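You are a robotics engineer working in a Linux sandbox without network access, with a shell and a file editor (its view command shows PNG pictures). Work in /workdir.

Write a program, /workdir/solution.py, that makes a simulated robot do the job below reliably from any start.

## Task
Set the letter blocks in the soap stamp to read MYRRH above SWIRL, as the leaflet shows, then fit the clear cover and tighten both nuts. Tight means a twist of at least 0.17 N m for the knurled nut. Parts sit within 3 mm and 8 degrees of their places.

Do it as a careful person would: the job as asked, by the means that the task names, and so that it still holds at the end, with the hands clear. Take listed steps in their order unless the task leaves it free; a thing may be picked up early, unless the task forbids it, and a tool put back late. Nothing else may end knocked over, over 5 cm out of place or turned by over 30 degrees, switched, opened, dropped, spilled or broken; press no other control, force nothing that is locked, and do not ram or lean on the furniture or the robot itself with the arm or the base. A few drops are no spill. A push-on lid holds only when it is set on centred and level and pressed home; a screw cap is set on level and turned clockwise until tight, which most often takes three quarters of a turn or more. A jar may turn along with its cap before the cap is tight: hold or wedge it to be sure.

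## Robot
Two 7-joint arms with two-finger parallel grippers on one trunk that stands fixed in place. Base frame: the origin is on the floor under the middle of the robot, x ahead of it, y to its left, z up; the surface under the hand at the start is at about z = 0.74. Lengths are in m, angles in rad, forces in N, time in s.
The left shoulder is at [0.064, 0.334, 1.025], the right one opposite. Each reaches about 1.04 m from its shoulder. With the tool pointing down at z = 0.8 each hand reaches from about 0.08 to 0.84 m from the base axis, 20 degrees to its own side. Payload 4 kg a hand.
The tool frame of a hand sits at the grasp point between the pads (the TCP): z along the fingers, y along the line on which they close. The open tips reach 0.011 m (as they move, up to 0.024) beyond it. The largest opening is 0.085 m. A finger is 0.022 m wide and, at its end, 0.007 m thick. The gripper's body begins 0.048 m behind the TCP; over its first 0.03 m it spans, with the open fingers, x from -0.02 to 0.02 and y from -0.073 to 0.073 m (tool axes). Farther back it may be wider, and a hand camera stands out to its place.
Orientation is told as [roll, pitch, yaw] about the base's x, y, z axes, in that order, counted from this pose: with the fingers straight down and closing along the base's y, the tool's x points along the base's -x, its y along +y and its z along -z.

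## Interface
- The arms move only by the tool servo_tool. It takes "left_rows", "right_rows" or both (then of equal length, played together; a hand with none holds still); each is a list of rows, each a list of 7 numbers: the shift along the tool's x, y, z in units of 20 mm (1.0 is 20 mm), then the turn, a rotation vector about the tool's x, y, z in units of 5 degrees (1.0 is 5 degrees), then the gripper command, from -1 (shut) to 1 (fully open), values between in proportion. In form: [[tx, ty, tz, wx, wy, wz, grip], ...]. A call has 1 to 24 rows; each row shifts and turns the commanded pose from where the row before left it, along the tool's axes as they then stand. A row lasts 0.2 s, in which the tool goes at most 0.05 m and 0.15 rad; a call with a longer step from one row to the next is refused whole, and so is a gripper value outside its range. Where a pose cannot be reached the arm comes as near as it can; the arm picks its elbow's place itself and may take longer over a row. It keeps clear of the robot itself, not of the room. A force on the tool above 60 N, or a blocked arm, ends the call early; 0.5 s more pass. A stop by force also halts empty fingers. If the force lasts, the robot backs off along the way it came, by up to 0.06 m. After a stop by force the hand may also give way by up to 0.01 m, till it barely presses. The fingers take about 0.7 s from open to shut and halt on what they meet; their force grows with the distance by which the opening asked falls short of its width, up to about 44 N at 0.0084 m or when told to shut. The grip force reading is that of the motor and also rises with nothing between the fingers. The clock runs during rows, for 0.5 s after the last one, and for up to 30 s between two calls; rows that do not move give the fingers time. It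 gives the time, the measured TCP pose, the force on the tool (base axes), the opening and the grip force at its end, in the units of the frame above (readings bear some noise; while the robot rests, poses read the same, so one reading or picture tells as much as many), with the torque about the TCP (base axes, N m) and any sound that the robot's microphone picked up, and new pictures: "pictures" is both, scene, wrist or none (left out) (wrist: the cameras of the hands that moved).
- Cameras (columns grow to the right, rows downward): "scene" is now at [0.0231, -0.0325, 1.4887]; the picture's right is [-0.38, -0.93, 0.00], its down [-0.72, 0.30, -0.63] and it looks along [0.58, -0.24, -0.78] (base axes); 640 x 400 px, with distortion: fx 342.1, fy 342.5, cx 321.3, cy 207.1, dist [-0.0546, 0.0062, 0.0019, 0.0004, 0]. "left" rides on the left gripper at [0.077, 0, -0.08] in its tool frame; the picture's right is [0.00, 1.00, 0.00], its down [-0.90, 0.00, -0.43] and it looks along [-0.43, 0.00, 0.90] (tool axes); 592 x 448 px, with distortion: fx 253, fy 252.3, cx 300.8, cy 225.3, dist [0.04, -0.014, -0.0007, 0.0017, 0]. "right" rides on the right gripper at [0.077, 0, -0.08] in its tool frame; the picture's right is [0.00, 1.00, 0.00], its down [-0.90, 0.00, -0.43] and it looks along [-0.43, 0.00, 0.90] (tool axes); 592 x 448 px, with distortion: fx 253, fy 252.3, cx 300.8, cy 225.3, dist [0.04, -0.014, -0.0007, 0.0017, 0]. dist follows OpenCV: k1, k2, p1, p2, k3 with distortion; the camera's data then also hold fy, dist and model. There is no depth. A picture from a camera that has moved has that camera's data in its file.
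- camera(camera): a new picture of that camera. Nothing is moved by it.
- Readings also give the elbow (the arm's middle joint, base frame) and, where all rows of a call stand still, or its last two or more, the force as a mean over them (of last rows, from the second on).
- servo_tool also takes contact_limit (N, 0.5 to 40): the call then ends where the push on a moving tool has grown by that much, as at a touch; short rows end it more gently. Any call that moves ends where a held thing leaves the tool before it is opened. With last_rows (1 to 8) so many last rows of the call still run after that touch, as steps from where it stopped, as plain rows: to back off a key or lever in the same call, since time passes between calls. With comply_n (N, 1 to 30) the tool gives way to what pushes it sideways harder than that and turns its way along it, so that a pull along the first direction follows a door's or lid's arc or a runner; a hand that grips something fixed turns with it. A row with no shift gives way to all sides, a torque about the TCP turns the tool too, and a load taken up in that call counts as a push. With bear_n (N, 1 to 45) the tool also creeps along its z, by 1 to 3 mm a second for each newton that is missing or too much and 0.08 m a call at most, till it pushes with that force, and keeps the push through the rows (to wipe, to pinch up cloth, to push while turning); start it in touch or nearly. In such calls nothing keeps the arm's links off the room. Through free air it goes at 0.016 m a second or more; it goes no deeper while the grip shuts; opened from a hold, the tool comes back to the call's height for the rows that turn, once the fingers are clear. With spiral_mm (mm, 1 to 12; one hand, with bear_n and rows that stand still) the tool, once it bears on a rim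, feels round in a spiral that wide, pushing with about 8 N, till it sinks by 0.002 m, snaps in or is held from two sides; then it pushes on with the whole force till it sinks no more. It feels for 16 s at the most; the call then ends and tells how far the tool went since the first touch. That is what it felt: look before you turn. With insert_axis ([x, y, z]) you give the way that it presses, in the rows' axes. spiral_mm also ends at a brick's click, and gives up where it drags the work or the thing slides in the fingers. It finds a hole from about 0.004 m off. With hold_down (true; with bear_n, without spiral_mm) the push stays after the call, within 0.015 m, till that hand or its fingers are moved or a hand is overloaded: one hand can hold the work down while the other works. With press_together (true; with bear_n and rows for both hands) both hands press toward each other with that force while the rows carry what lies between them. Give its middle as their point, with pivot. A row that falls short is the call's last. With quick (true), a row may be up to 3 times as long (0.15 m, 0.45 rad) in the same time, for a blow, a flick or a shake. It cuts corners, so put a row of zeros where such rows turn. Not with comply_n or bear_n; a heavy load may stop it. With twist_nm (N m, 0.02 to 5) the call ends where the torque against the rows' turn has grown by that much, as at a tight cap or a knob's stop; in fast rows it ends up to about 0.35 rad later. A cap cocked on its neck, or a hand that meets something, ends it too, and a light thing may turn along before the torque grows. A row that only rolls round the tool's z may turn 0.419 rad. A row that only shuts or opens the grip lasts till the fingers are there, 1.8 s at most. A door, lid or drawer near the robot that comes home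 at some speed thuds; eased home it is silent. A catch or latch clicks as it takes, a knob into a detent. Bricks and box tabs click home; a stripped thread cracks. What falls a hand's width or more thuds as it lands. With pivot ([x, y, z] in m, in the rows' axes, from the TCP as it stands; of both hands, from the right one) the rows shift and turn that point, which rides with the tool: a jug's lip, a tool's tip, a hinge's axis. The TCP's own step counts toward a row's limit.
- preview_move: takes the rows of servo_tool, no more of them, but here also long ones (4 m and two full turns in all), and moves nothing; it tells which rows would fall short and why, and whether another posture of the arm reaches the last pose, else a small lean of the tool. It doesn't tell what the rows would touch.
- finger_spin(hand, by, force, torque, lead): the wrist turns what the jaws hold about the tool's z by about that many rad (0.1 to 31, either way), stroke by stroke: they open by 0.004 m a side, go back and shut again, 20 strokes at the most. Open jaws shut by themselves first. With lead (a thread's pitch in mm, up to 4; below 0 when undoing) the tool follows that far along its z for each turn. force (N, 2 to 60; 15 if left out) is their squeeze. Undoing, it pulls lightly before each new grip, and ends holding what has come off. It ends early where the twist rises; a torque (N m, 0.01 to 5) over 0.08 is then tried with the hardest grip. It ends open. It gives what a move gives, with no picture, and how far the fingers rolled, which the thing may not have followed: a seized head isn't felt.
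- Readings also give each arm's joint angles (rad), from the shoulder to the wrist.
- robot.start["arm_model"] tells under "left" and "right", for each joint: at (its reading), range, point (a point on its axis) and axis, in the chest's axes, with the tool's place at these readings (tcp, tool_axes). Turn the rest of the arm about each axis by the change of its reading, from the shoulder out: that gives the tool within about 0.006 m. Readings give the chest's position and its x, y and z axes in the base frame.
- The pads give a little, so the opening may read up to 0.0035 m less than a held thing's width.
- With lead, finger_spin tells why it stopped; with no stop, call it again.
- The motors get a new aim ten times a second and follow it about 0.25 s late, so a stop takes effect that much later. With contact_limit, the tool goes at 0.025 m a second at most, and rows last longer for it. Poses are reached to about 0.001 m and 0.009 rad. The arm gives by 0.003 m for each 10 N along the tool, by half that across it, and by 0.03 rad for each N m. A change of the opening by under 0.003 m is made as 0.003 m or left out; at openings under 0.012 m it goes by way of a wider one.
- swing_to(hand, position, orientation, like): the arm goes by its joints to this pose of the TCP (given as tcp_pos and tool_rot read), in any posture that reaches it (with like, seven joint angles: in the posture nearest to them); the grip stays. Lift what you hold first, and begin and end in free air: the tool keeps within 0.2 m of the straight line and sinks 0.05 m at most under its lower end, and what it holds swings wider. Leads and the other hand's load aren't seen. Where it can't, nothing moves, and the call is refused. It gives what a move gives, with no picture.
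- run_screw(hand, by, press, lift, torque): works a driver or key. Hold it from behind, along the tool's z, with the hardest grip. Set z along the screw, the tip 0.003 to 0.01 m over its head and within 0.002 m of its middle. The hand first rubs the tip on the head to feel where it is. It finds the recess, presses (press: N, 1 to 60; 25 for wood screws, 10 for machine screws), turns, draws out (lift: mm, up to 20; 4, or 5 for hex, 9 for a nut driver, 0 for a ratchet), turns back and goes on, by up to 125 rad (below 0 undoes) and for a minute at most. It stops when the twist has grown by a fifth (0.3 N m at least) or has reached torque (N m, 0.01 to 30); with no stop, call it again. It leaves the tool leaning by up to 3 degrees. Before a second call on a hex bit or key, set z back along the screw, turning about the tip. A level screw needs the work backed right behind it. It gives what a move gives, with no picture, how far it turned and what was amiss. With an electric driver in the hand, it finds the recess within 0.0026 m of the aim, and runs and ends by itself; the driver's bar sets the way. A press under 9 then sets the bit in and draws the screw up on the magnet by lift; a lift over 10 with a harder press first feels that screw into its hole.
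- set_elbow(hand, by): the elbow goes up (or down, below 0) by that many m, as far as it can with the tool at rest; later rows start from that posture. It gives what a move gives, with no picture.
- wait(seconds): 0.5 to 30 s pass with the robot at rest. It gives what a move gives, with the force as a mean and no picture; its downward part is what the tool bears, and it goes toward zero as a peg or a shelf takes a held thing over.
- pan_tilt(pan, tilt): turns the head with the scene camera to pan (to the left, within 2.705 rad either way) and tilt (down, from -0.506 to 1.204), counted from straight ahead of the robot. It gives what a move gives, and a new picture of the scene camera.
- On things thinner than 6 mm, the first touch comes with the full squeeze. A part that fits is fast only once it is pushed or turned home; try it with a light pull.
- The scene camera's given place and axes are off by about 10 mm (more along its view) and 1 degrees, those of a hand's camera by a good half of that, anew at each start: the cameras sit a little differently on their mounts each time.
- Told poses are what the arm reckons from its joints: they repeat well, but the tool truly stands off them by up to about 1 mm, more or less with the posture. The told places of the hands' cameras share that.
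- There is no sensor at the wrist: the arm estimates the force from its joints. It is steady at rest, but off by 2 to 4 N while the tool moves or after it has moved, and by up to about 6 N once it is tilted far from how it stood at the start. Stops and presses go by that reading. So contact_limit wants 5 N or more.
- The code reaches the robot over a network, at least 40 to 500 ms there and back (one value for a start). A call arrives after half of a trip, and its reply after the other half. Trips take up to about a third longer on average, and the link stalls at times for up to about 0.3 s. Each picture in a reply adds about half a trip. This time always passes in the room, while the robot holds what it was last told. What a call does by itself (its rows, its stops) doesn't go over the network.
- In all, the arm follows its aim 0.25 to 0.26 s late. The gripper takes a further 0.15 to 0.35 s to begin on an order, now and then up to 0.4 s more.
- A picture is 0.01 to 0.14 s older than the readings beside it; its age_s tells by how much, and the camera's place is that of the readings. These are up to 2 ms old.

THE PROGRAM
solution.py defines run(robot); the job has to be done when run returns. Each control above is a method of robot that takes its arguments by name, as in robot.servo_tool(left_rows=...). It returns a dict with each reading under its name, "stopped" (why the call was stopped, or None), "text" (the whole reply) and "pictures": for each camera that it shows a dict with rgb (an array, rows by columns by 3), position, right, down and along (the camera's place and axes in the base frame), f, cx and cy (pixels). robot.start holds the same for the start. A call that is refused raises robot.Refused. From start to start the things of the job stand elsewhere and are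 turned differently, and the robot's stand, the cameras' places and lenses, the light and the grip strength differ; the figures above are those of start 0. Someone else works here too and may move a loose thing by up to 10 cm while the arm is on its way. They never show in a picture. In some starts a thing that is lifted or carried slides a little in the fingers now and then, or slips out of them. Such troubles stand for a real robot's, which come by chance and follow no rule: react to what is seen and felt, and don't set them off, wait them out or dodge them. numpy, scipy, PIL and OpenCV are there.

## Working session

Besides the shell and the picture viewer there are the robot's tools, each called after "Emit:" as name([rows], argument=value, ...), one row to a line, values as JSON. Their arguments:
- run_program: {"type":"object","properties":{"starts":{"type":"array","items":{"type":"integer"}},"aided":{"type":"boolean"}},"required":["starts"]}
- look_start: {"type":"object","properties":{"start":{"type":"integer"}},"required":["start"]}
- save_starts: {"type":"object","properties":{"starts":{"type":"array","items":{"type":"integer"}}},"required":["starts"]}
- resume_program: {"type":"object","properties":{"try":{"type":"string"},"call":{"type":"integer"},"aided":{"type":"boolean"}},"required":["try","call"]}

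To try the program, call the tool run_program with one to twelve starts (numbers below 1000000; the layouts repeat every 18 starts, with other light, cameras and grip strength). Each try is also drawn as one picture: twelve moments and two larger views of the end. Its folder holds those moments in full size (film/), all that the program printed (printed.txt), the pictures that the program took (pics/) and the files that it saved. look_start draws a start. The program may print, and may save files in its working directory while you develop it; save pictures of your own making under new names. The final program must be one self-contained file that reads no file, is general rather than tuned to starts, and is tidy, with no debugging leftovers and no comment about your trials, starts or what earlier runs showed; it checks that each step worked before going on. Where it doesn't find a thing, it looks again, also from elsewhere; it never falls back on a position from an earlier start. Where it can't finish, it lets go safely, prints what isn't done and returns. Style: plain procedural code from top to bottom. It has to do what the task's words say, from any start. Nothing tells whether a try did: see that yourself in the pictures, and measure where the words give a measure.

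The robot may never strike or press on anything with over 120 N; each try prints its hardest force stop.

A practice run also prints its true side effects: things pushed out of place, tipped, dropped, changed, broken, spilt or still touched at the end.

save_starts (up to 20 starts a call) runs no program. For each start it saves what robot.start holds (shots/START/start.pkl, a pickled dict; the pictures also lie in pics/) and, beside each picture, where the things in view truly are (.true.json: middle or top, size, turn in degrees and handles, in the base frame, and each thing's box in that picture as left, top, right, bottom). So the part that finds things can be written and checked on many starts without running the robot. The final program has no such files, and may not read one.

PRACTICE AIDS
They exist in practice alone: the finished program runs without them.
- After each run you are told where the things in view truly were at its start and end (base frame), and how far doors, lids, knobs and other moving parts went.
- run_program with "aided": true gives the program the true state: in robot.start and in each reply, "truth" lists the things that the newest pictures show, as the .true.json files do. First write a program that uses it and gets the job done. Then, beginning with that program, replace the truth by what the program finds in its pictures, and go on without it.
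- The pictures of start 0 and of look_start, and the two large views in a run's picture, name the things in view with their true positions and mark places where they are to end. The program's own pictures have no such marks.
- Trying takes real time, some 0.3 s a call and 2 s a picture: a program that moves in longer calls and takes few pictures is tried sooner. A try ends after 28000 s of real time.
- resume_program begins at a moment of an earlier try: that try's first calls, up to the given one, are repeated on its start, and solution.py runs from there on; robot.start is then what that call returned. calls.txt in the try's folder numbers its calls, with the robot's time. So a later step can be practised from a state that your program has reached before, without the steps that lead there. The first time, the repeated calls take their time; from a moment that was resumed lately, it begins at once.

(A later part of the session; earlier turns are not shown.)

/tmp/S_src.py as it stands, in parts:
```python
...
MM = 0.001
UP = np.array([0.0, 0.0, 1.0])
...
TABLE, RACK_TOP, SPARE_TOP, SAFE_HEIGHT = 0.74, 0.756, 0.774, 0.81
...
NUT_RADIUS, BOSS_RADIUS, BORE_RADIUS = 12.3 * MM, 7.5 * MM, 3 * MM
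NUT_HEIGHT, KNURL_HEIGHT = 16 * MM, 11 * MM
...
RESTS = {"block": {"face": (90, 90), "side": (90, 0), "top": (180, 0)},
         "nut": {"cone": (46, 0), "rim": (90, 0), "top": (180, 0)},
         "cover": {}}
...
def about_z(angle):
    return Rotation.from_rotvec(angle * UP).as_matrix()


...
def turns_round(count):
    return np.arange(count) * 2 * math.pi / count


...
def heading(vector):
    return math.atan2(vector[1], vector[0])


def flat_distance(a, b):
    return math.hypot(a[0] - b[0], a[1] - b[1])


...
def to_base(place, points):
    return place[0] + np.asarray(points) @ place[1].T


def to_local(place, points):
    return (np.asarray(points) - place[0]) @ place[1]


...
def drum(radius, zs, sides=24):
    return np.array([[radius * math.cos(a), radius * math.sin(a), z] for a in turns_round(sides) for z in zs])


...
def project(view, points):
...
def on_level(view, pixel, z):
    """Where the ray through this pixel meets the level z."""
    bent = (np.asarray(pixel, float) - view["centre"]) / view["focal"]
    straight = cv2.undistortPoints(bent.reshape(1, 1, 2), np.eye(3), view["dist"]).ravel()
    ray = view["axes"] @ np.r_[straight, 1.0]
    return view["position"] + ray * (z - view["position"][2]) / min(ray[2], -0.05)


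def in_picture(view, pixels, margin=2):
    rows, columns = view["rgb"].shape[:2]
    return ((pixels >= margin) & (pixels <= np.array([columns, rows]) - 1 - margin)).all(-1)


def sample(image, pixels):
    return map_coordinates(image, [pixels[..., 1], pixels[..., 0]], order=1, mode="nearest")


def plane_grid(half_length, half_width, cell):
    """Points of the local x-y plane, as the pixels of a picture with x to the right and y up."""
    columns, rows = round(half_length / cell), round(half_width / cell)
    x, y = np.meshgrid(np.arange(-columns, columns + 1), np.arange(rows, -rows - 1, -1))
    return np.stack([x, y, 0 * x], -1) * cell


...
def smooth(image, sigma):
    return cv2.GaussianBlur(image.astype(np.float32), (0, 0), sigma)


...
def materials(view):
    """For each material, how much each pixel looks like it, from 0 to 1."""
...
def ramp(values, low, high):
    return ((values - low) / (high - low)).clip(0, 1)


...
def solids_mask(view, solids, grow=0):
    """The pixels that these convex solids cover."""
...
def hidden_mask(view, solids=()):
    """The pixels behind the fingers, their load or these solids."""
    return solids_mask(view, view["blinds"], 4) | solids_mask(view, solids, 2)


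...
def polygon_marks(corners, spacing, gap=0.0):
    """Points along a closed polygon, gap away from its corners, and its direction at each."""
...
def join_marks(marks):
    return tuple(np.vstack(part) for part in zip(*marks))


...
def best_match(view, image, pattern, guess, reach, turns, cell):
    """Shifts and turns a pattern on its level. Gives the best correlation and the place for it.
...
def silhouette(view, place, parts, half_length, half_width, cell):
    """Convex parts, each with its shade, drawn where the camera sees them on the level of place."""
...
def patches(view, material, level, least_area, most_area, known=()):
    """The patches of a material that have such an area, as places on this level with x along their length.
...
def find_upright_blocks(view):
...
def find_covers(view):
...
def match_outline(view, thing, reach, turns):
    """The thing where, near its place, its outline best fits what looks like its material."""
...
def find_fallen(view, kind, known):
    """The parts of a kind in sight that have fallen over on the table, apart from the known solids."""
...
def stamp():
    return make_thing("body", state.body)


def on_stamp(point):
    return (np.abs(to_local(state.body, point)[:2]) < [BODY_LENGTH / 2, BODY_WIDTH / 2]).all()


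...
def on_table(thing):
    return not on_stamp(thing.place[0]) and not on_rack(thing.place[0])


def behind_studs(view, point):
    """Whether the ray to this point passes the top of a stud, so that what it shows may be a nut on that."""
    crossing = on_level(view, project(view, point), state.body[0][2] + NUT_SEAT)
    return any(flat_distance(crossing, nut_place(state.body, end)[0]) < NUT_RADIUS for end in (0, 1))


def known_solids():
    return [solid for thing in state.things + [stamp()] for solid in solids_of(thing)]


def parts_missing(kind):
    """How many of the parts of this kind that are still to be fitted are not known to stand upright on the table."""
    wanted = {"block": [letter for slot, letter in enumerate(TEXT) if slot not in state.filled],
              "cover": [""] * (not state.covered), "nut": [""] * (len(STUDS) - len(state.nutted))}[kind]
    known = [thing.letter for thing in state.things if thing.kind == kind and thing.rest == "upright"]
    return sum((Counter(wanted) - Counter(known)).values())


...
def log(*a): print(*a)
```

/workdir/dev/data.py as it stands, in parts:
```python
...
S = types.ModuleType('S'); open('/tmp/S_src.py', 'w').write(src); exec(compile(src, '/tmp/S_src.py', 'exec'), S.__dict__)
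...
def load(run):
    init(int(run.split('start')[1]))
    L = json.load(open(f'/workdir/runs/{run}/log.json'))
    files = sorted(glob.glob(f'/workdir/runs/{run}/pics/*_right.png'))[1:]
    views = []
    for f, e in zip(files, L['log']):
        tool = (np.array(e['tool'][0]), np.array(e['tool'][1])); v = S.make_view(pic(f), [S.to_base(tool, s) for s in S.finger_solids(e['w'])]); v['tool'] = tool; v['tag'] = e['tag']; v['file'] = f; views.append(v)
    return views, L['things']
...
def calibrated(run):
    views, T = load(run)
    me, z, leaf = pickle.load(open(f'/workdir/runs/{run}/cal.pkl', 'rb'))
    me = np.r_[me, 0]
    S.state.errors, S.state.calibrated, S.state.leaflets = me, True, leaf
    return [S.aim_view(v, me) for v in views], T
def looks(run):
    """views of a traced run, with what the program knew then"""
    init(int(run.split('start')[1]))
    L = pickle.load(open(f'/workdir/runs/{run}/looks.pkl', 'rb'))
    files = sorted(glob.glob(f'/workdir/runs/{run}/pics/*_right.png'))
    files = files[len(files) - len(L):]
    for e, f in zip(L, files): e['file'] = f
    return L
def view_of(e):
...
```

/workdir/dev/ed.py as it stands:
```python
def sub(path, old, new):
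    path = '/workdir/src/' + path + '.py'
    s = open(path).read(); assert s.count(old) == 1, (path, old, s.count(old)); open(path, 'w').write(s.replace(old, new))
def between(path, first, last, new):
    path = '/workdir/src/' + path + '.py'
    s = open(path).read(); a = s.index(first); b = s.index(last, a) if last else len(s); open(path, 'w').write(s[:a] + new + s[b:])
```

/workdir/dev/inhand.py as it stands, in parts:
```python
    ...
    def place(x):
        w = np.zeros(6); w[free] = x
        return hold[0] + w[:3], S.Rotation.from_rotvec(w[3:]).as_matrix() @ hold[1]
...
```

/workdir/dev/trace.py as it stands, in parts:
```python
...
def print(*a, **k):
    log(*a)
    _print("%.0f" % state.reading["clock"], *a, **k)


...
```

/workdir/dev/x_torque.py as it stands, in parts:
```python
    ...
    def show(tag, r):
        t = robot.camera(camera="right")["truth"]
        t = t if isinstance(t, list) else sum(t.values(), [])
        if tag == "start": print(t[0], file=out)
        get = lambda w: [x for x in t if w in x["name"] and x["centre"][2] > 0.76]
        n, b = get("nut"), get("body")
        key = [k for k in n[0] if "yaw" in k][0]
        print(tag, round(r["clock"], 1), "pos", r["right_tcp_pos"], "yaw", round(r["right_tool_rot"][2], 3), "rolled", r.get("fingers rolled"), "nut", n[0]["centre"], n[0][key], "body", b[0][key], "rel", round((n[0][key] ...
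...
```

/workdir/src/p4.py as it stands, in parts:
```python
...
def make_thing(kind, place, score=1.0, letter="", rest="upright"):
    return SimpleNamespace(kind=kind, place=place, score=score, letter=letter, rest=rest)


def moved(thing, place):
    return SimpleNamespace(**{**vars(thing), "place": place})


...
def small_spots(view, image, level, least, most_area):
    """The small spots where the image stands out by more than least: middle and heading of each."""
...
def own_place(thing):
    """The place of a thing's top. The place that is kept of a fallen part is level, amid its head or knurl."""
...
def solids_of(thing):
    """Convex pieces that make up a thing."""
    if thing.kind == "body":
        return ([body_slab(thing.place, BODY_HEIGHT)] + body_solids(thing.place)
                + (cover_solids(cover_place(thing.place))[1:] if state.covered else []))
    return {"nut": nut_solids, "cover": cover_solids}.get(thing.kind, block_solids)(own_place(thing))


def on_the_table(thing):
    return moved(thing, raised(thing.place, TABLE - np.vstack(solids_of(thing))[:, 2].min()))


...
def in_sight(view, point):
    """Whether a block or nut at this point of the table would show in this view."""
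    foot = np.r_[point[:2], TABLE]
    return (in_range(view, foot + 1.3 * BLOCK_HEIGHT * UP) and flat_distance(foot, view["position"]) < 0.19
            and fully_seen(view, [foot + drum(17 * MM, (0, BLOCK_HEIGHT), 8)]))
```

View /tmp/v.png

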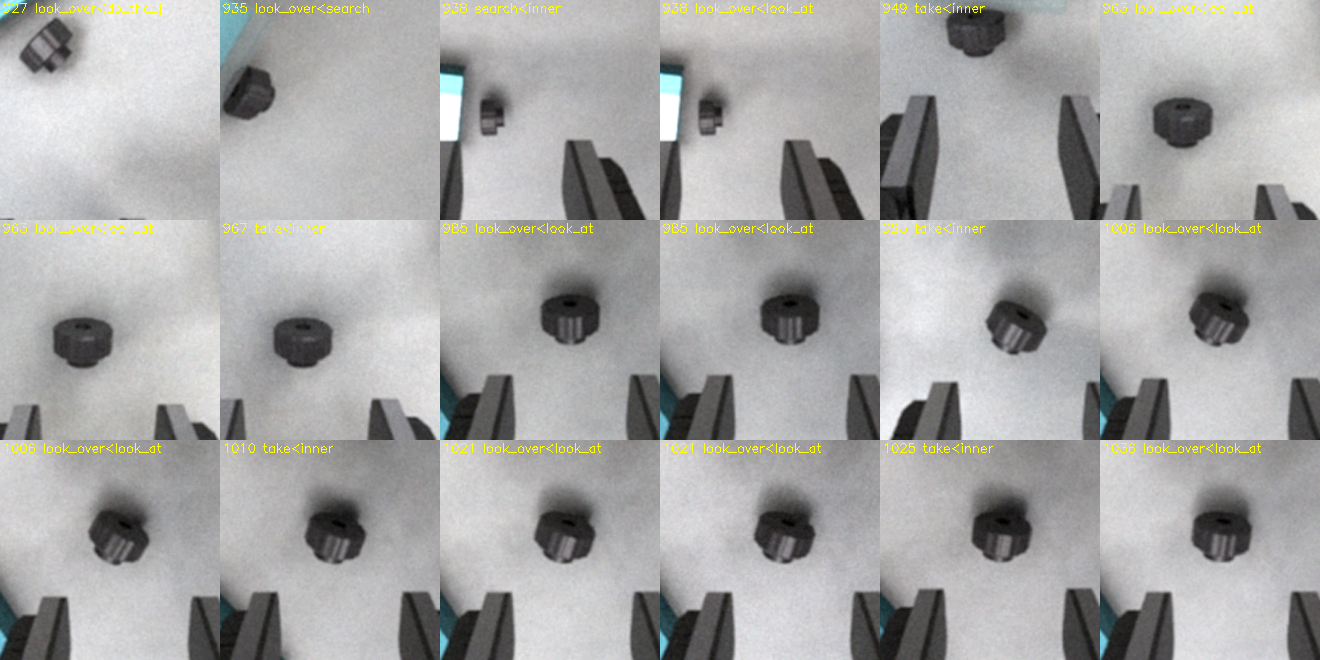

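```bash
cd /workdir/dev; python3 - <<'E'
from data import *
ims = []; last = None
for e in looks('033_start17'):
    if 1040 <= e['clock'] <= 1552 and not e['load'] and (last is None or e['clock'] - last > 2) and 'search<' not in e['who'][:7]:
        last = e['clock']; h = 45
        v = view_of(e); c = S.project(v, np.array([0.385, -0.358, 0.752]))
        if not S.in_picture(v, c): continue
        im = np.pad((v['rgb'] * 190).clip(0, 255).astype(np.uint8), ((h, h), (h, h), (0, 0)))[int(c[1]):int(c[1]) + 2 * h, int(c[0]):int(c[0]) + 2 * h]
        im = cv2.resize(im, (150, 150), interpolation=cv2.INTER_CUBIC); cv2.putText(im, '%.0f %s' % (e['clock'], e['who'][:18]), (2, 12), 0, 0.38, (255, 255, 0)); ims.append(im)
print(len(ims)); ims = ims[:45]; n = 9; ims += [0 * ims[0]] * (-len(ims) % n)
Image.fromarray(np.vstack([np.hstack(ims[i:i + n]) for i in range(0, len(ims), n)])).save('/tmp/v.png')
E
```

```text
40
```

View /tmp/v.png

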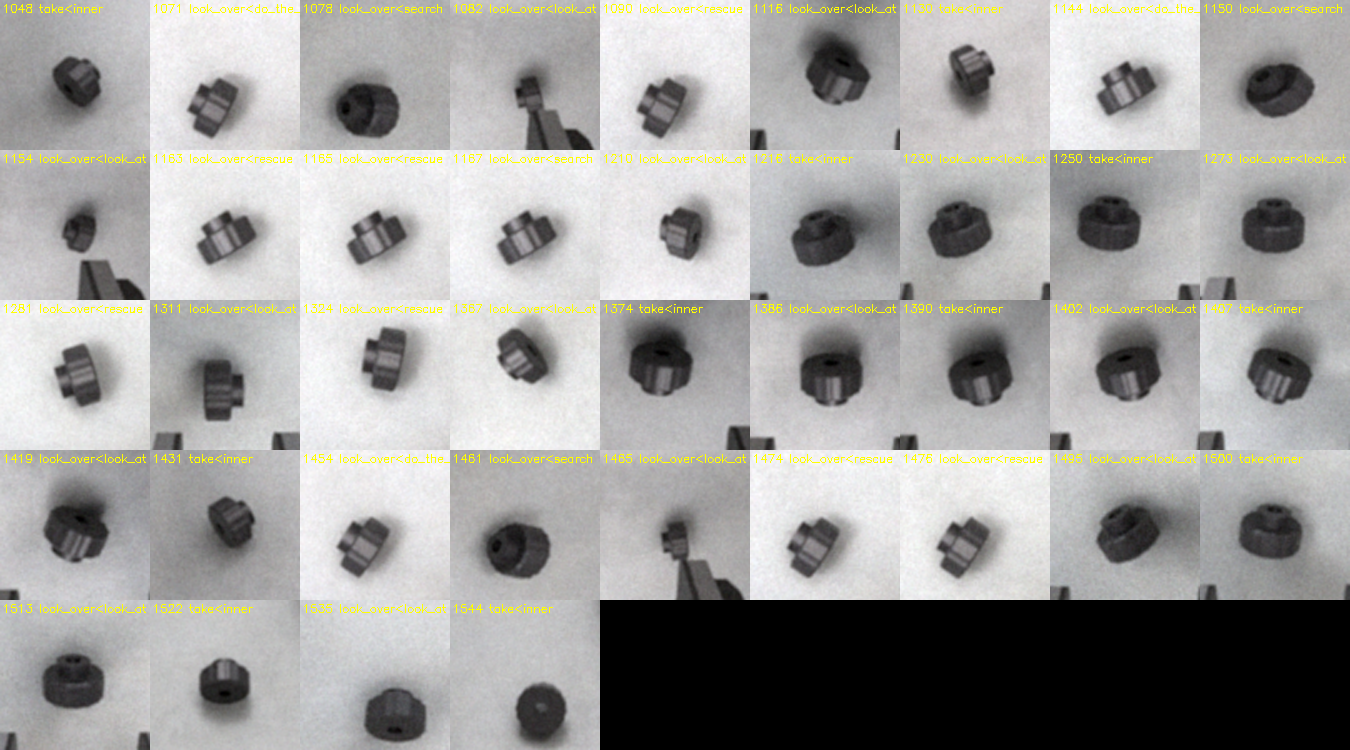

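```bash
cd /workdir/dev; cp ../src/p4.py /tmp/p4_before.py; python3 - <<'E'
from ed import sub, between
between('p4', 'def outline_share', 'def cover_solids', '''def hull_marks(view, solid):
    """Pixels along the outline of a convex solid, and the outward normal at each."""
    hull = cv2.convexHull(project(view, solid).astype(np.float32))[:, 0]
    pixels, directions = polygon_marks(cv2.approxPolyDP(hull, 0.3, True)[:, 0], 1.5)
    return pixels, directions[:, ::-1] * [1, -1]


def nut_marks(view, nut):
    """The marks along a nut's outline and, counting double, round its bore if that faces the camera."""
    solids, top = solids_of(nut), own_place(nut)
    pixels, normals = join_marks([hull_marks(view, solid) for solid in solids])
    outer = sample(solids_mask(view, solids), pixels + 2 * normals) == 0
    eye = to_local(top, view["position"]) + NUT_HEIGHT / 2 * UP
    bore = hull_marks(view, to_base(top, drum(BORE_RADIUS, (0 if eye[2] > 0 else -NUT_HEIGHT,))))
    return join_marks([(pixels[outer], normals[outer])] + [bore] * 2 * int(abs(eye[2]) > 0.25 * np.linalg.norm(eye)))


def match_nut(view, hidden, nut, turn, reach, step):
    """The nut, turned so and then shifted by up to reach pixels to where its marks best show as edges of a dark thing."""
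    nut = moved(nut, (nut.place[0], about_z(turn) @ nut.place[1]))
    pixels, normals = nut_marks(view, nut)
    visible = in_picture(view, pixels) & (sample(hidden, pixels) == 0)
    shifts = plane_grid(reach, reach, step)[..., :2].reshape(-1, 1, 2)
    inner, outer = (remap(materials(view)["darkness"], pixels + shifts + side * normals) for side in (-1.2, 1.2))
    shares = ramp(inner - outer, 0.03, 0.3) @ visible / max(visible.sum(), 0.75 * len(pixels))
    origin = on_level(view, project(view, nut.place[0]) + shifts[shares.argmax(), 0], nut.place[0][2])
    return make_thing("nut", (origin, nut.place[1]), shares.max(), rest=nut.rest)


def read_nut(view, point):
    """The nut near this point, or None. Where the picture leaves it open how it rests, it is taken to be upright."""
    hidden, nuts = hidden_mask(view), []
    reach = 7 * MM * view["focal"][0] / np.linalg.norm(point - view["position"])
    for rest in ("upright", *RESTS["nut"]):
        nut = on_the_table(make_thing("nut", (point, np.eye(3)), rest=rest))
        nut.place = on_level(view, project(view, point), nut.place[0][2]), nut.place[1]
        coarse, fine = (turns_round(24), np.radians(range(-9, 10, 3))) if rest in ("cone", "rim") else ([0], [0])
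        nut = best_of(match_nut(view, hidden, nut, turn, reach, 1.0) for turn in coarse)
        nuts.append(best_of(match_nut(view, hidden, nut, turn, 1.5, 0.25) for turn in fine))
    nuts[0].score += 0.1
    best_of(nuts).score > 0.5 and log("nut", best_of(nuts).place[0].round(4), best_of(nuts).rest, round(np.degrees(heading(best_of(nuts).place[1][:, 0]))), [round(float(n.score), 2) for n in nuts])
    return best_of(nuts) if best_of(nuts).score > 0.6 else None


def find_bores(view):
    """The middles of the round holes in grey things that are as high as a nut."""
    darkness, bores = materials(view)["darkness"], []
    round_hole = smooth(np.linalg.norm(plane_grid(5.5 * MM, 5.5 * MM, 0.25 * MM), axis=2) > BORE_RADIUS, 3)
    for spot, _ in small_spots(view, darkness, TABLE + NUT_HEIGHT, 0.25, 80 * MM ** 2):
        score, (bore, _) = best_match(view, -darkness, lambda _: round_hole, (spot, np.eye(3)), 2 * MM, [0], 0.25 * MM)
        ring, middle = (rectify(view, view["rgb"], bore + drum(radius, (0,))[None])[0] for radius in (6 * MM, MM))
        if score > 0.6 and middle.mean() / 0.65 < np.median(ring) < 0.9 and np.ptp(ring.mean(0)) < 0.25 * ring.mean():
            bores.append(bore)
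    return bores


def find_nuts(view):
    """The nuts whose bores show. The place of an upright one is taken from its bore."""
    nuts = [(bore, read_nut(view, bore)) for bore in find_bores(view)]
    return strongest([moved(nut, (bore, nut.place[1])) if nut.rest == "upright" else nut for bore, nut in nuts if nut])


''')
sub('p4', '''def strongest(things):''', '''def best_of(things):
    return max(things, key=lambda thing: thing.score)


def strongest(things):''')
sub('p2', '''def rectify(view, image, points):
    pixels = project(view, points).astype(np.float32)
    return cv2.remap(image, pixels[..., 0], pixels[..., 1], cv2.INTER_LINEAR)
''', '''def remap(image, pixels):
    return cv2.remap(image, pixels.astype(np.float32), None, cv2.INTER_LINEAR)


def rectify(view, image, points):
    return remap(image, project(view, points))
''')
sub('p2', '''            "dark": ramp(-light, -0.55, -0.42) * ramp(-np.maximum(np.abs(warm), np.abs(ruddy)), -0.2, -0.12),
''', '''            "dark": ramp(-light / around, -0.7, -0.6) * ramp(-np.maximum(np.abs(warm), np.abs(ruddy)), -0.2, -0.12),
            "darkness": -np.log(view["rgb"].mean(2) + 0.15),
''')
sub('p2', '''        wood = ramp(ruddy''', '''        around = cv2.morphologyEx(np.minimum(light, 1.1), cv2.MORPH_CLOSE, np.ones((61, 61), np.uint8)) + 1e-3
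        wood = ramp(ruddy''')
E
cat > t29.py <<'E'
"""nut reader (bores and patches) on the looks of a run"""
from data import *
np.set_printoptions(suppress=True, linewidth=200)
run, t0, t1 = sys.argv[1], float(sys.argv[2]), float(sys.argv[3]); last = None
for e in looks(run):
    if t0 <= e['clock'] <= t1 and not e['load'] and (last is None or e['clock'] - last > 1.5):
        last = e['clock']; v = view_of(e); t = time.time(); out = []
        S.log = lambda *a: out.append(a[1:])
        nuts = [n for n in S.find_nuts(v) if not S.behind_studs(v, n.place[0])]; out = ['B ' + ' '.join(map(str, o)) for o in out if not S.behind_studs(v, o[0])]; first = list(out); out = []
        known = [s for n in nuts + [S.stamp()] for s in S.solids_of(n)]
        for p, _ in S.patches(v, 'dark', S.TABLE + 0.01, 1.5e-4, 1.3e-3, known):
            if S.in_sight(v, p): S.read_nut(v, p)
        out = first + ['P ' + ' '.join(map(str, o)) for o in out]
        if out: print(round(e['clock']), e['who'][:14], ' | '.join(out), '%.1fs' % (time.time() - t))
E
python3 t29.py 033_start17 925 1552 | cut -c1-220
```

```text
927 look_over<do_t P [ 0.3788 -0.3073  0.7523] rim 93 [0.54, 0.59, 0.94, 0.47] 0.2s
935 look_over<sear P [ 0.3778 -0.3076  0.7523] rim 93 [0.62, 0.69, 0.9, 0.54] 0.2s
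938 search<inner P [ 0.3789 -0.3061  0.7523] rim 93 [0.64, 0.62, 0.94, 0.55] 0.3s
949 take<inner P [ 0.3782 -0.3072  0.7523] rim 90 [0.58, 0.58, 0.9, 0.52] 0.3s
963 look_over<look B [ 0.3797 -0.3622  0.7523] rim 147 [0.59, 0.59, 0.99, 0.55] 0.3s
967 take<inner B [ 0.38   -0.3623  0.7523] rim 150 [0.6, 0.6, 0.99, 0.58] 0.3s
985 look_over<look P [ 0.3853 -0.3603  0.7523] rim -30 [0.7, 0.67, 0.99, 0.65] 0.2s
993 take<inner B [ 0.424  -0.1828  0.7523] rim -36 [0.35, 0.36, 0.53, 0.19] | P [ 0.3855 -0.3607  0.7523] rim -30 [0.63, 0.66, 1.0, 0.63] 0.4s
1006 look_over<look P [ 0.3876 -0.3565  0.7523] rim -57 [0.69, 0.67, 0.96, 0.67] 0.2s
1010 take<inner P [ 0.3876 -0.3566  0.7523] rim -57 [0.72, 0.74, 0.94, 0.74] 0.2s
1021 look_over<look P [ 0.3874 -0.3594  0.7523] rim -45 [0.71, 0.72, 0.97, 0.62] 0.2s
1025 take<inner P [ 0.3872 -0.3593  0.7523] rim -48 [0.69, 0.73, 0.92, 0.62] 0.2s
1036 look_over<look P [ 0.3883 -0.3583  0.7523] rim -36 [0.73, 0.69, 0.98, 0.67] 0.2s
1048 take<inner P [ 0.3879 -0.3582  0.7523] rim -39 [0.6, 0.67, 1.0, 0.49] 0.3s
1071 look_over<do_t P [ 0.3716 -0.3631  0.7523] rim -75 [0.61, 0.61, 0.96, 0.53] 0.2s
1078 look_over<sear B [ 0.3693 -0.3592  0.7523] rim 123 [0.6, 0.63, 0.67, 0.4] 0.2s
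1090 look_over<resc P [ 0.3711 -0.3631  0.7523] rim -78 [0.61, 0.58, 0.97, 0.52] 0.2s
1116 look_over<look P [ 0.3815 -0.3613  0.7523] rim -84 [0.74, 0.69, 0.91, 0.68] 0.2s
1130 take<inner P [ 0.381  -0.3605  0.7523] rim -84 [0.57, 0.69, 0.96, 0.53] 0.3s
1144 look_over<do_t P [ 0.3809 -0.3622  0.7523] rim -108 [0.59, 0.58, 0.98, 0.5] 0.2s
1150 look_over<sear B [ 0.379  -0.3613  0.7523] rim -111 [0.6, 0.81, 1.0, 0.72] 0.2s
1163 look_over<resc P [ 0.3809 -0.3624  0.7523] rim -108 [0.59, 0.57, 0.97, 0.5] 0.2s
1165 look_over<resc P [ 0.3808 -0.3623  0.7523] rim -108 [0.58, 0.57, 0.98, 0.5] 0.2s
1167 look_over<sear P [ 0.381  -0.3624  0.7523] rim -108 [0.59, 0.56, 0.98, 0.5] 0.2s
1196 search<inner B [0.6    0.1091 0.7455] top 0 [0.47, 0.51, 0.49, 0.52] | B [0.555  0.1176 0.7527] cone 129 [0.53, 0.54, 0.53, 0.53] 0.4s
1204 search<inner B [0.7102 0.1144 0.7527] cone 114 [0.48, 0.56, 0.52, 0.5] | B [0.7064 0.1733 0.756 ] upright 0 [0.54, 0.53, 0.52, 0.49] | B [0.6542 0.1176 0.7527] cone -156 [0.52, 0.58, 0.55, 0.5] 0.5s
1210 search<inner P [ 0.3811 -0.3622  0.7523] rim -108 [0.67, 0.73, 0.99, 0.57] 0.2s
1216 take<inner B [ 0.3801 -0.3618  0.7523] rim -111 [0.61, 0.76, 0.97, 0.53] 0.2s
1230 look_over<look P [ 0.3833 -0.3649  0.7523] rim -15 [0.62, 0.79, 0.99, 0.53] 0.3s
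1250 take<inner P [ 0.384  -0.365   0.7523] rim -15 [0.61, 0.76, 0.99, 0.54] 0.2s
1281 look_over<resc P [ 0.3867 -0.3593  0.7523] rim -30 [0.56, 0.64, 0.99, 0.47] 0.2s
1324 look_over<resc P [ 0.3935 -0.3579  0.7523] rim -60 [0.57, 0.62, 0.98, 0.49] 0.2s
1353 search<inner B [0.6028 0.1125 0.7527] cone 111 [0.47, 0.52, 0.49, 0.52] | B [0.555  0.1178 0.7527] cone 129 [0.53, 0.54, 0.53, 0.53] 0.4s
1362 search<inner B [0.7099 0.1131 0.7527] cone -174 [0.54, 0.57, 0.52, 0.52] | B [0.7075 0.1688 0.7527] cone 93 [0.55, 0.58, 0.54, 0.47] | B [0.6536 0.1172 0.7527] cone -153 [0.52, 0.58, 0.56, 0.51] 0.5s
1367 search<inner P [ 0.3942 -0.3584  0.7523] rim -60 [0.63, 0.66, 0.95, 0.54] 0.2s
1374 take<inner P [ 0.3933 -0.3587  0.7523] rim -60 [0.73, 0.76, 0.94, 0.65] 0.2s
1386 look_over<look P [ 0.3844 -0.3594  0.7523] rim -30 [0.67, 0.69, 0.98, 0.59] 0.2s
1390 take<inner P [ 0.3845 -0.3596  0.7523] rim -30 [0.65, 0.69, 0.98, 0.58] 0.2s
1402 look_over<look P [ 0.3868 -0.3597  0.7523] rim -18 [0.65, 0.67, 1.0, 0.57] 0.2s
1407 take<inner P [ 0.3869 -0.3596  0.7523] rim -18 [0.68, 0.66, 0.99, 0.61] 0.4s
1419 look_over<look P [ 0.3833 -0.3567  0.7523] rim -51 [0.7, 0.7, 0.94, 0.71] 0.2s
1431 take<inner P [ 0.3831 -0.357   0.7523] rim -60 [0.58, 0.67, 0.97, 0.53] 0.3s
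1454 look_over<do_t P [ 0.3746 -0.3606  0.7523] rim -84 [0.56, 0.61, 0.96, 0.48] 0.2s
1461 look_over<sear B [ 0.3718 -0.3475  0.756 ] upright 0 [0.64, 0.62, 0.6, 0.38] | B [ 0.3717 -0.3476  0.756 ] upright 0 [0.64, 0.63, 0.63, 0.37] | P [ 0.3735 -0.3596  0.756 ] upright 0 [0.82, 0.76, 0.67, 0.59] 0.5s
1474 look_over<resc P [ 0.3749 -0.3607  0.7523] rim -81 [0.57, 0.62, 0.96, 0.49] 0.2s
1476 look_over<resc P [ 0.375  -0.3607  0.7523] rim -81 [0.56, 0.63, 0.96, 0.48] 0.2s
1495 look_over<look B [ 0.3834 -0.3615  0.7523] rim -90 [0.63, 0.76, 0.98, 0.56] 0.2s
1500 take<inner P [ 0.383  -0.3616  0.7523] rim -90 [0.64, 0.77, 0.99, 0.53] 0.2s
1513 look_over<look P [ 0.3868 -0.3605  0.7523] rim -30 [0.63, 0.77, 1.0, 0.59] 0.2s
1522 take<inner P [ 0.3883 -0.3608  0.7523] rim -27 [0.71, 0.74, 1.0, 0.54] 0.2s
1535 look_over<look B [ 0.4041 -0.36    0.7527] cone -36 [0.71, 1.0, 0.84, 0.71] 0.2s
1544 take<inner P [ 0.4066 -0.363   0.756 ] upright 0 [0.75, 0.75, 0.72, 0.67] 0.2s
```

```bash
cd /workdir/dev; sed -i 's/reach = 7 \* MM \* view\["focal"\]/reach = 11 * MM * view["focal"]/' ../src/p4.py
cat > t26.py <<'E'
"""nut reader statistics over runs"""
from data import *
np.set_printoptions(suppress=True, linewidth=200)
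rows = []
def grab(*a):
    if a[0] == 'nut': cur.append(a[1:])
S.log = grab
for run in sys.argv[1:]:
    L = looks(run); err = [e['errors'] for e in L if np.any(e['errors'])][0]; first = [e for e in L if e['things']][0]
    known = [t.place[0] for e in L for t in e['things'] if t.kind == 'nut']
    for i, e in enumerate(L):
        if e['load']: continue
        if not np.any(e['errors']): e.update(errors=err, body=first['body'], leaflets=first['leaflets'], things=first['things'])
        v = view_of(e); cur = []; nuts = S.find_nuts(v); nb = len(cur)
        solids = [s for n in nuts + [t for t in e['things'] if t.kind != 'nut'] + [S.stamp()] for s in S.solids_of(n)]
        for p, _ in S.patches(v, 'dark', S.TABLE + 0.01, 1.5e-4, 1.3e-3, solids):
            if S.in_sight(v, p): S.read_nut(v, p)
        for k, (p, rest, yaw, per) in enumerate(cur):
            rows.append(dict(run=run, i=i, clock=e['clock'], who=e['who'], p=p, rest=rest, per=per, best=max(per), src='B' if k < nb else 'P', known=min(S.flat_distance(p, k) for k in known) < 0.012,
                             stud=S.behind_studs(v, p) or S.on_stamp(p), tan=S.flat_distance(p, v['position']) / (v['position'][2] - 0.756)))
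pickle.dump(rows, open('/tmp/rows_%s.pkl' % sys.argv[1], 'wb'))
E
cat > t27.py <<'E'
import pickle, glob, numpy as np
R = [r for f in glob.glob('/tmp/rows_*.pkl') for r in pickle.load(open(f, 'rb')) if not r['stud']]
K = [r for r in R if r['known']]; U = [r for r in R if not r['known']]
for s in 'BP':
    print(s, sum(r['src'] == s for r in K), sum(r['src'] == s for r in U), np.percentile([r['per'][0] for r in K if r['src'] == s], [0, 1, 5, 25, 50, 75, 95, 100]).round(2), np.percentile([r['best'] for r in U if r['src'] == s], [50, 90, 99, 100]).round(2))
f = lambda r: print('  ', r['src'], r['run'], r['i'], round(r['clock']), r['who'][:14], r['p'][:2].round(3), r['rest'], r['per'], 'tan %.2f' % r['tan'])
print('known, weak'); [f(r) for r in K if r['rest'] != 'upright' or r['best'] < 0.85]
print('unknown'); [f(r) for r in U if r['best'] > 0.7]
E
rm -f /tmp/rows_*; A=$(cd ../runs; ls -d 027_start* 032_start* | grep -v start17); set -- $A; n=$(( ($# + 1) / 2 ))
time (python3 t26.py ${@:1:$n} &  python3 t26.py ${@:$((n+1))} & wait); python3 t27.py | cut -c1-200
```

```text
B 324 124 [0.29 0.72 0.92 1.02 1.07 1.1  1.1  1.1 ] [0.54 0.63 0.72 0.78]
P 2 15 [0.42 0.43 0.45 0.58 0.74 0.9  1.03 1.06] [0.52 0.66 0.71 0.72]
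known, weak
   B 032_start14 3 22 get_to_know_th [ 0.723 -0.546] rim [0.29, 0.34, 0.57, 0.24] tan 0.33
   B 032_start15 11 49 views_of_body< [ 0.432 -0.539] upright [0.81, 0.74, 0.71, 0.53] tan 1.00
   B 032_start8 37 319 take<inner [ 0.779 -0.224] upright [0.63, 0.58, 0.49, 0.61] tan 0.13
   P 027_start3 60 813 take<inner [ 0.589 -0.427] rim [0.42, 0.4, 0.52, 0.33] tan 0.45
   B 027_start5 41 379 look_over<put_ [ 0.451 -0.552] upright [0.8, 0.59, 0.67, 0.79] tan 0.47
   B 027_start6 51 432 look_over<rais [ 0.435 -0.282] upright [0.84, 0.53, 0.43, 0.58] tan 0.04
   B 027_start6 52 437 take<inner [ 0.435 -0.281] upright [0.84, 0.61, 0.55, 0.62] tan 0.46
   B 027_start6 56 708 look_over<put_ [ 0.389 -0.303] top [0.83, 0.8, 0.83, 0.94] tan 0.63
   B 032_start11 6 31 get_to_know_th [ 0.783 -0.17 ] top [0.69, 0.74, 0.75, 0.99] tan 0.48
   B 032_start11 27 218 take<inner [ 0.552 -0.409] top [0.49, 0.71, 0.66, 0.75] tan 0.65
unknown
   B 032_start14 45 383 take<inner [0.753 0.118] rim [0.49, 0.49, 0.78, 0.37] tan 1.16
   P 032_start9 7 32 get_to_know_th [ 0.818 -0.442] upright [0.72, 0.55, 0.6, 0.44] tan 0.47
   B 027_start2 6 28 get_to_know_th [0.657 0.067] cone [0.52, 0.72, 0.67, 0.33] tan 0.65
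real	2m20.876s
user	4m0.572s
sys	0m3.918s
```

```bash
cd /workdir/dev; cat > t28.py <<'E'
from data import *
S.log = lambda *a: None
cases = [('032_start14', 3, .723, -.546), ('032_start8', 37, .779, -.224), ('027_start5', 41, .451, -.552), ('027_start6', 56, .389, -.303), ('032_start11', 6, .783, -.17), ('032_start11', 27, .552, -.409),
         ('032_start14', 45, .753, .118), ('032_start9', 7, .818, -.442), ('032_start15', 11, .432, -.539), ('027_start2', 6, .657, .067)]
ims = []
for run, i, x, y in cases:
    L = looks(run); e = L[i]; first = [e for e in L if e['things']][0]
    if not np.any(e['errors']): e.update(errors=first['errors'], body=first['body'], leaflets=first['leaflets'], things=first['things'])
    v = view_of(e); p = np.array([x, y, 0.756])
    c = S.project(v, p).astype(int); h = 36; k = 3.5
    im = np.pad((v['rgb'] * 200).clip(0, 255).astype(np.uint8), ((h, h), (h, h), (0, 0)))[c[1]:c[1] + 2 * h, c[0]:c[0] + 2 * h]
    im = cv2.resize(im, None, fx=k, fy=k, interpolation=cv2.INTER_CUBIC); ims.append(im)
Image.fromarray(np.vstack([np.hstack(ims[i:i + 5]) for i in range(0, len(ims), 5)])).save('/tmp/v.png')
E
python3 t28.py
```

```text
Traceback (most recent call last):
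  File "/workdir/dev/t28.py", line 12, in <module>
    im = cv2.resize(im, None, fx=k, fy=k, interpolation=cv2.INTER_CUBIC); ims.append(im)
cv2.error: OpenCV(4.12.0) /io/opencv/modules/imgproc/src/resize.cpp:4208: error: (-215:Assertion failed) !ssize.empty() in function 'resize'
```

View /tmp/v.png

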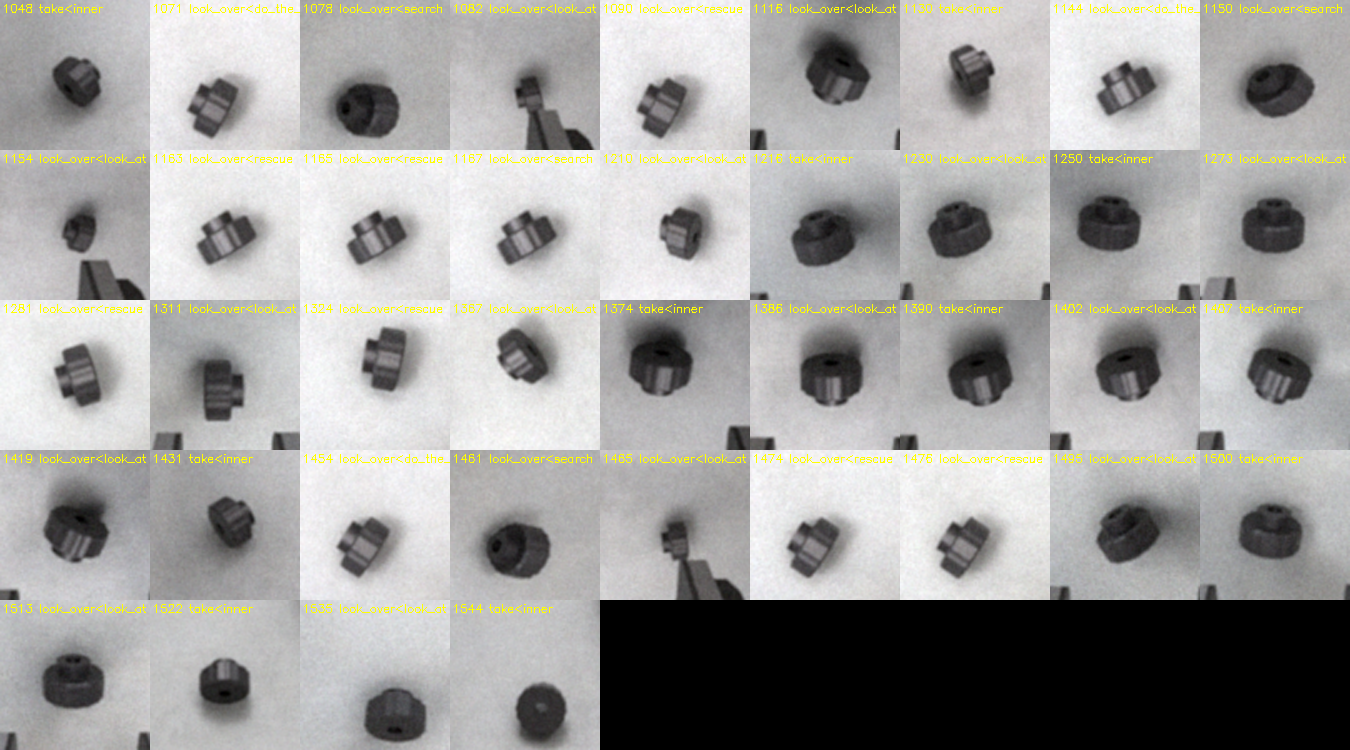

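```bash
cd /workdir/dev; sed -i 's/c = S.project(v, p).astype(int); h/c = S.project(v, p).astype(int).clip(0, [591, 447]); h/' t28.py; python3 t28.py
```

```text
(no output)
```

View /tmp/v.png

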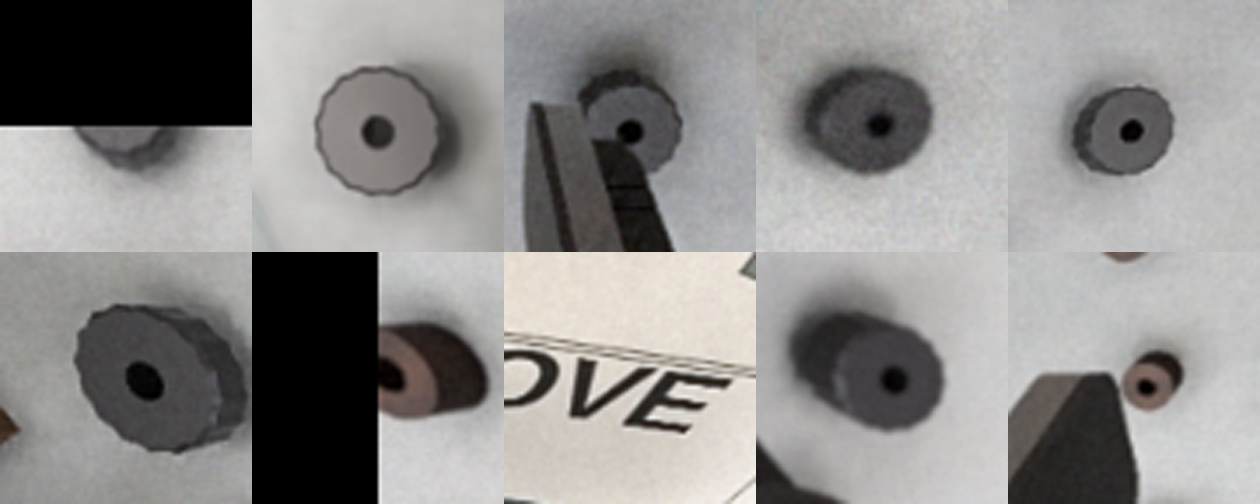

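```bash
cd /workdir/dev; python3 - <<'E'
from ed import sub, between
between('p4', 'def match_nut', 'def find_bores', '''def match_nut(view, hidden, nut, turn, reach):
    """The nut, turned so and shifted within reach to where most of its marks show as the edges of something dark."""
    nut = moved(nut, (nut.place[0], about_z(turn) @ nut.place[1]))
    pixels, normals = nut_marks(view, nut)
    visible = in_picture(view, pixels) & (sample(hidden, pixels) == 0)
    origins = (nut.place[0] + reach * plane_grid(1, 1, 1 / 12)).reshape(-1, 3)
    pixels = pixels + (project(view, origins) - project(view, nut.place[0]))[:, None]
    inner, outer = (remap(materials(view)["darkness"], pixels + side * normals) for side in (-1.2, 1.2))
    shares = ramp(inner - outer, 0.03, 0.3) @ visible / max(visible.sum(), 0.75 * len(visible))
    return make_thing("nut", (origins[shares.argmax()], nut.place[1]), shares.max(), rest=nut.rest)


def read_nut(view, point, is_bore):
    """The nut near this point, or None. Where the picture leaves it open how it rests, it counts as upright."""
    hidden, nuts = hidden_mask(view), []
    for rest in ("upright", *RESTS["nut"]):
        nut = on_the_table(make_thing("nut", (point, np.eye(3)), rest=rest))
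        if rest in ("cone", "rim"):
            nut = best_of(match_nut(view, hidden, nut, turn, 12 * MM) for turn in turns_round(24))
            nuts.append(best_of(match_nut(view, hidden, nut, turn, 2 * MM) for turn in np.radians(range(-9, 10, 3))))
        else:
            nuts.append(match_nut(view, hidden, nut, 0.0, 0.0 if is_bore else 9 * MM))
    nuts[0].score += 0.1
    best = best_of(nuts)
    best.score > 0.62 and log("nut", best.place[0].round(4), best.rest, round(np.degrees(heading(best.place[1][:, 0]))), [round(float(n.score), 2) for n in nuts])
    return best if best.score > (0.65 if is_bore and best.rest == "upright" else 0.83) else None


''')
between('p4', 'def find_nuts', 'def cover_solids', '''def find_nuts(view, known):
    """The nuts in sight, apart from the known solids: those whose bores show, then other dark patches."""
    nuts = list(filter(None, (read_nut(view, bore, True) for bore in find_bores(view))))
    known = known + [solid for nut in nuts for solid in solids_of(nut)]
    others = [point for point, _ in patches(view, "dark", TABLE + 10 * MM, 1.5e-4, 1.5e-3, known) if in_sight(view, point)]
    return strongest(nuts + list(filter(None, (read_nut(view, point, False) for point in others))))


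''')
between('p4', 'def match_outline', 'def in_sight', '''def match_outline(view, block, reach, turns):
    """The block where, near its place, its outline best fits what looks like its material."""
    place = block.place
    for cell, reach, turns in ((1.5 * MM, reach, turns), (0.5 * MM, 2 * MM, range(-12, 13, 3))):
        score, place = best_match(view, materials(view)["cream"], lambda place: silhouette(
            view, place, [(solid, 1) for solid in solids_of(moved(block, place))], 0.03, 0.024, cell),
            place, reach, np.radians(turns), cell)
    return make_thing("block", place, score, rest=block.rest)


def find_fallen_blocks(view, known):
    """The blocks in sight that have fallen over on the table, apart from the known solids."""
    blocks = []
    for place in patches(view, "cream", TABLE + 10 * MM, 1.5e-4, 1.3e-3, known):
        if in_sight(view, place[0]):
            guesses = [on_the_table(make_thing("block", place, rest=rest)) for rest in RESTS["block"]]
            blocks.append(best_of(match_outline(view, guess, 9 * MM, range(0, 360, 15)) for guess in guesses))
    return [block for block in blocks if block.score > 0.7]


''')
sub('p5', '''find_upright_blocks(view) + find_nuts(view) + find_covers(view)''', '''find_upright_blocks(view) + find_nuts(view, solids_of(stamp())) + find_covers(view)''')
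sub('p5', '''    fallen = [thing for kind in ("block", "nut") if parts_missing(kind)
              for thing in find_fallen(view, kind, known_solids()) if on_table(thing)]
''', '''    fallen = list(filter(on_table, find_fallen_blocks(view, known_solids()))) if parts_missing("block") else []
''')
sub('p6', '''    if (thing.rest != "upright" and match_outline(view, thing, 4 * MM, [0]).score > 0.6
            and all(flat_distance(nut.place[0], thing.place[0]) > 14 * MM for nut in find_nuts(view))):
        return thing
''', '''    if thing.kind == "block" and thing.rest != "upright" and match_outline(view, thing, 4 * MM, [0]).score > 0.6:
        return thing
''')
E
cat > t29.py <<'E'
"""nut reader (bores and patches) on the looks of a run"""
from data import *
np.set_printoptions(suppress=True, linewidth=200)
run, t0, t1 = sys.argv[1], float(sys.argv[2]), float(sys.argv[3]); last = None
for e in looks(run):
    if t0 <= e['clock'] <= t1 and not e['load'] and (last is None or e['clock'] - last > 1.5):
        last = e['clock']; v = view_of(e); t = time.time(); out = []
        S.log = lambda *a: out.append(a[1:])
        nuts = [n for n in S.find_nuts(v, S.solids_of(S.stamp())) if not S.behind_studs(v, n.place[0])]
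        out = [' '.join(map(str, o)) + ('*' if any(np.allclose(o[0], n.place[0], atol=1e-4) for n in nuts) else '') for o in out if not S.behind_studs(v, o[0]) and S.flat_distance(o[0], [.465, -.438]) > 0.01]
        if out: print(round(e['clock']), e['who'][:14], ' | '.join(out), '%.1fs' % (time.time() - t))
E
python3 t29.py 032_start17 450 640 | cut -c1-200;  python3 t29.py 033_start17 925 1900 | cut -c1-200 | grep -v "rim.*0\.9[0-9], 0\.[0-9]*\]\* [0-9.]*s$"
```

```text
453 look_over<put_ [ 0.357  -0.1445  0.7523] rim -144 [0.53, 0.75, 0.75, 0.38] 0.4s
460 take<inner [ 0.3577 -0.1382  0.756 ] upright 0 [1.07, 0.71, 0.72, 0.6]* 0.2s
478 look_over<do_t [ 0.4407 -0.3036  0.7527] cone 150 [0.62, 1.0, 0.71, 0.53]* 0.6s
484 look_over<sear [ 0.4395 -0.3035  0.7527] cone 138 [0.73, 0.99, 0.68, 0.56]* 0.4s
492 take<inner [ 0.4408 -0.3033  0.7527] cone 147 [0.54, 0.74, 0.57, 0.39] | [ 0.4407 -0.3034  0.7527] cone 144 [0.55, 0.75, 0.57, 0.46] 0.6s
494 look_over<rais [ 0.4403 -0.3037  0.7527] cone 141 [0.66, 1.0, 0.75, 0.57]* 0.4s
498 take<inner [ 0.441  -0.3031  0.7527] cone 147 [0.54, 0.74, 0.56, 0.39] 0.4s
501 look_over<rais [ 0.4403 -0.3034  0.7527] cone 147 [0.64, 1.0, 0.74, 0.55]* 0.4s
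511 take<inner [ 0.4401 -0.3034  0.7527] cone 144 [0.61, 0.96, 0.71, 0.48]* 0.4s
525 look_over<do_t [ 0.4402 -0.3034  0.7527] cone 147 [0.65, 1.0, 0.73, 0.54]* 0.4s
531 look_over<sear [ 0.4395 -0.3033  0.7527] cone 138 [0.7, 0.97, 0.68, 0.5]* 0.4s
537 search<inner [ 0.4406 -0.3026  0.7527] cone 141 [0.71, 0.91, 0.75, 0.62]* 0.4s
549 take<inner [ 0.4397 -0.3033  0.7527] cone 138 [0.51, 0.89, 0.65, 0.39]* 0.4s
612 look_over<do_t [ 0.4096 -0.3614  0.7455] top 0 [0.88, 0.75, 0.72, 1.0]* 0.4s
615 look_over<sear [ 0.4092 -0.3612  0.7455] top 0 [0.76, 0.78, 0.88, 0.97]* 0.4s
619 take<inner [ 0.4094 -0.3608  0.7455] top 0 [0.71, 0.74, 0.74, 1.0]* 0.2s
625 look_over<rais [ 0.41   -0.3616  0.756 ] upright 0 [1.01, 0.63, 0.5, 0.87]* 0.4s
633 take<inner [ 0.4097 -0.3656  0.7527] cone 93 [0.38, 0.7, 0.66, 0.27] | [ 0.4094 -0.3619  0.7455] top 0 [0.73, 0.7, 0.66, 0.96]* 0.6s
949 take<inner [ 0.3782 -0.3073  0.7523] rim 93 [0.58, 0.58, 0.9, 0.52]* 0.2s
993 take<inner [ 0.3854 -0.3607  0.7523] rim -30 [0.61, 0.66, 1.0, 0.62]* 0.4s
1078 look_over<sear [ 0.3697 -0.3621  0.7523] rim -75 [0.6, 0.78, 1.0, 0.33]* 0.2s
1150 look_over<sear [ 0.3793 -0.3613  0.7523] rim -108 [0.6, 0.8, 1.0, 0.31]* 0.2s
1461 look_over<sear [ 0.3726 -0.3582  0.7527] cone 171 [0.48, 0.79, 0.76, 0.3] | [ 0.3734 -0.3599  0.7523] rim -81 [0.62, 0.79, 1.0, 0.33]* 0.4s
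1513 look_over<look [ 0.3867 -0.3606  0.7523] rim -30 [0.62, 0.76, 1.0, 0.55]* 0.2s
1522 take<inner [ 0.3884 -0.3606  0.7523] rim -30 [0.7, 0.74, 1.0, 0.65]* 0.2s
1535 look_over<look [ 0.4041 -0.3601  0.7527] cone -36 [0.62, 1.0, 0.84, 0.7]* 0.3s
1544 take<inner [ 0.4064 -0.3626  0.756 ] upright 0 [0.75, 0.75, 0.73, 0.66] 0.2s
1622 search<inner [ 0.2535 -0.4376  0.756 ] upright 0 [1.08, 0.79, 0.83, 0.75]* 0.2s
1634 take<inner [ 0.2532 -0.4384  0.756 ] upright 0 [1.1, 0.73, 0.7, 0.88]* 0.2s
1647 look_over<look [ 0.3853 -0.4394  0.756 ] upright 0 [1.09, 0.73, 0.67, 0.79]* 0.2s
1667 take<inner [ 0.3848 -0.439   0.756 ] upright 0 [1.1, 0.73, 0.71, 0.65]* 0.2s
1703 look_over<sear [ 0.3629 -0.3438  0.7523] rim 84 [0.7, 0.75, 1.0, 0.65]* 0.2s
1709 take<inner [ 0.3643 -0.3445  0.7523] rim 81 [0.56, 0.63, 0.89, 0.46]* 0.2s
1790 take<inner [ 0.3848 -0.3588  0.7523] rim -27 [0.64, 0.67, 1.0, 0.6]* 0.2s
1828 take<inner [ 0.3861 -0.3594  0.7523] rim -42 [0.59, 0.66, 1.0, 0.5]* 0.4s
```

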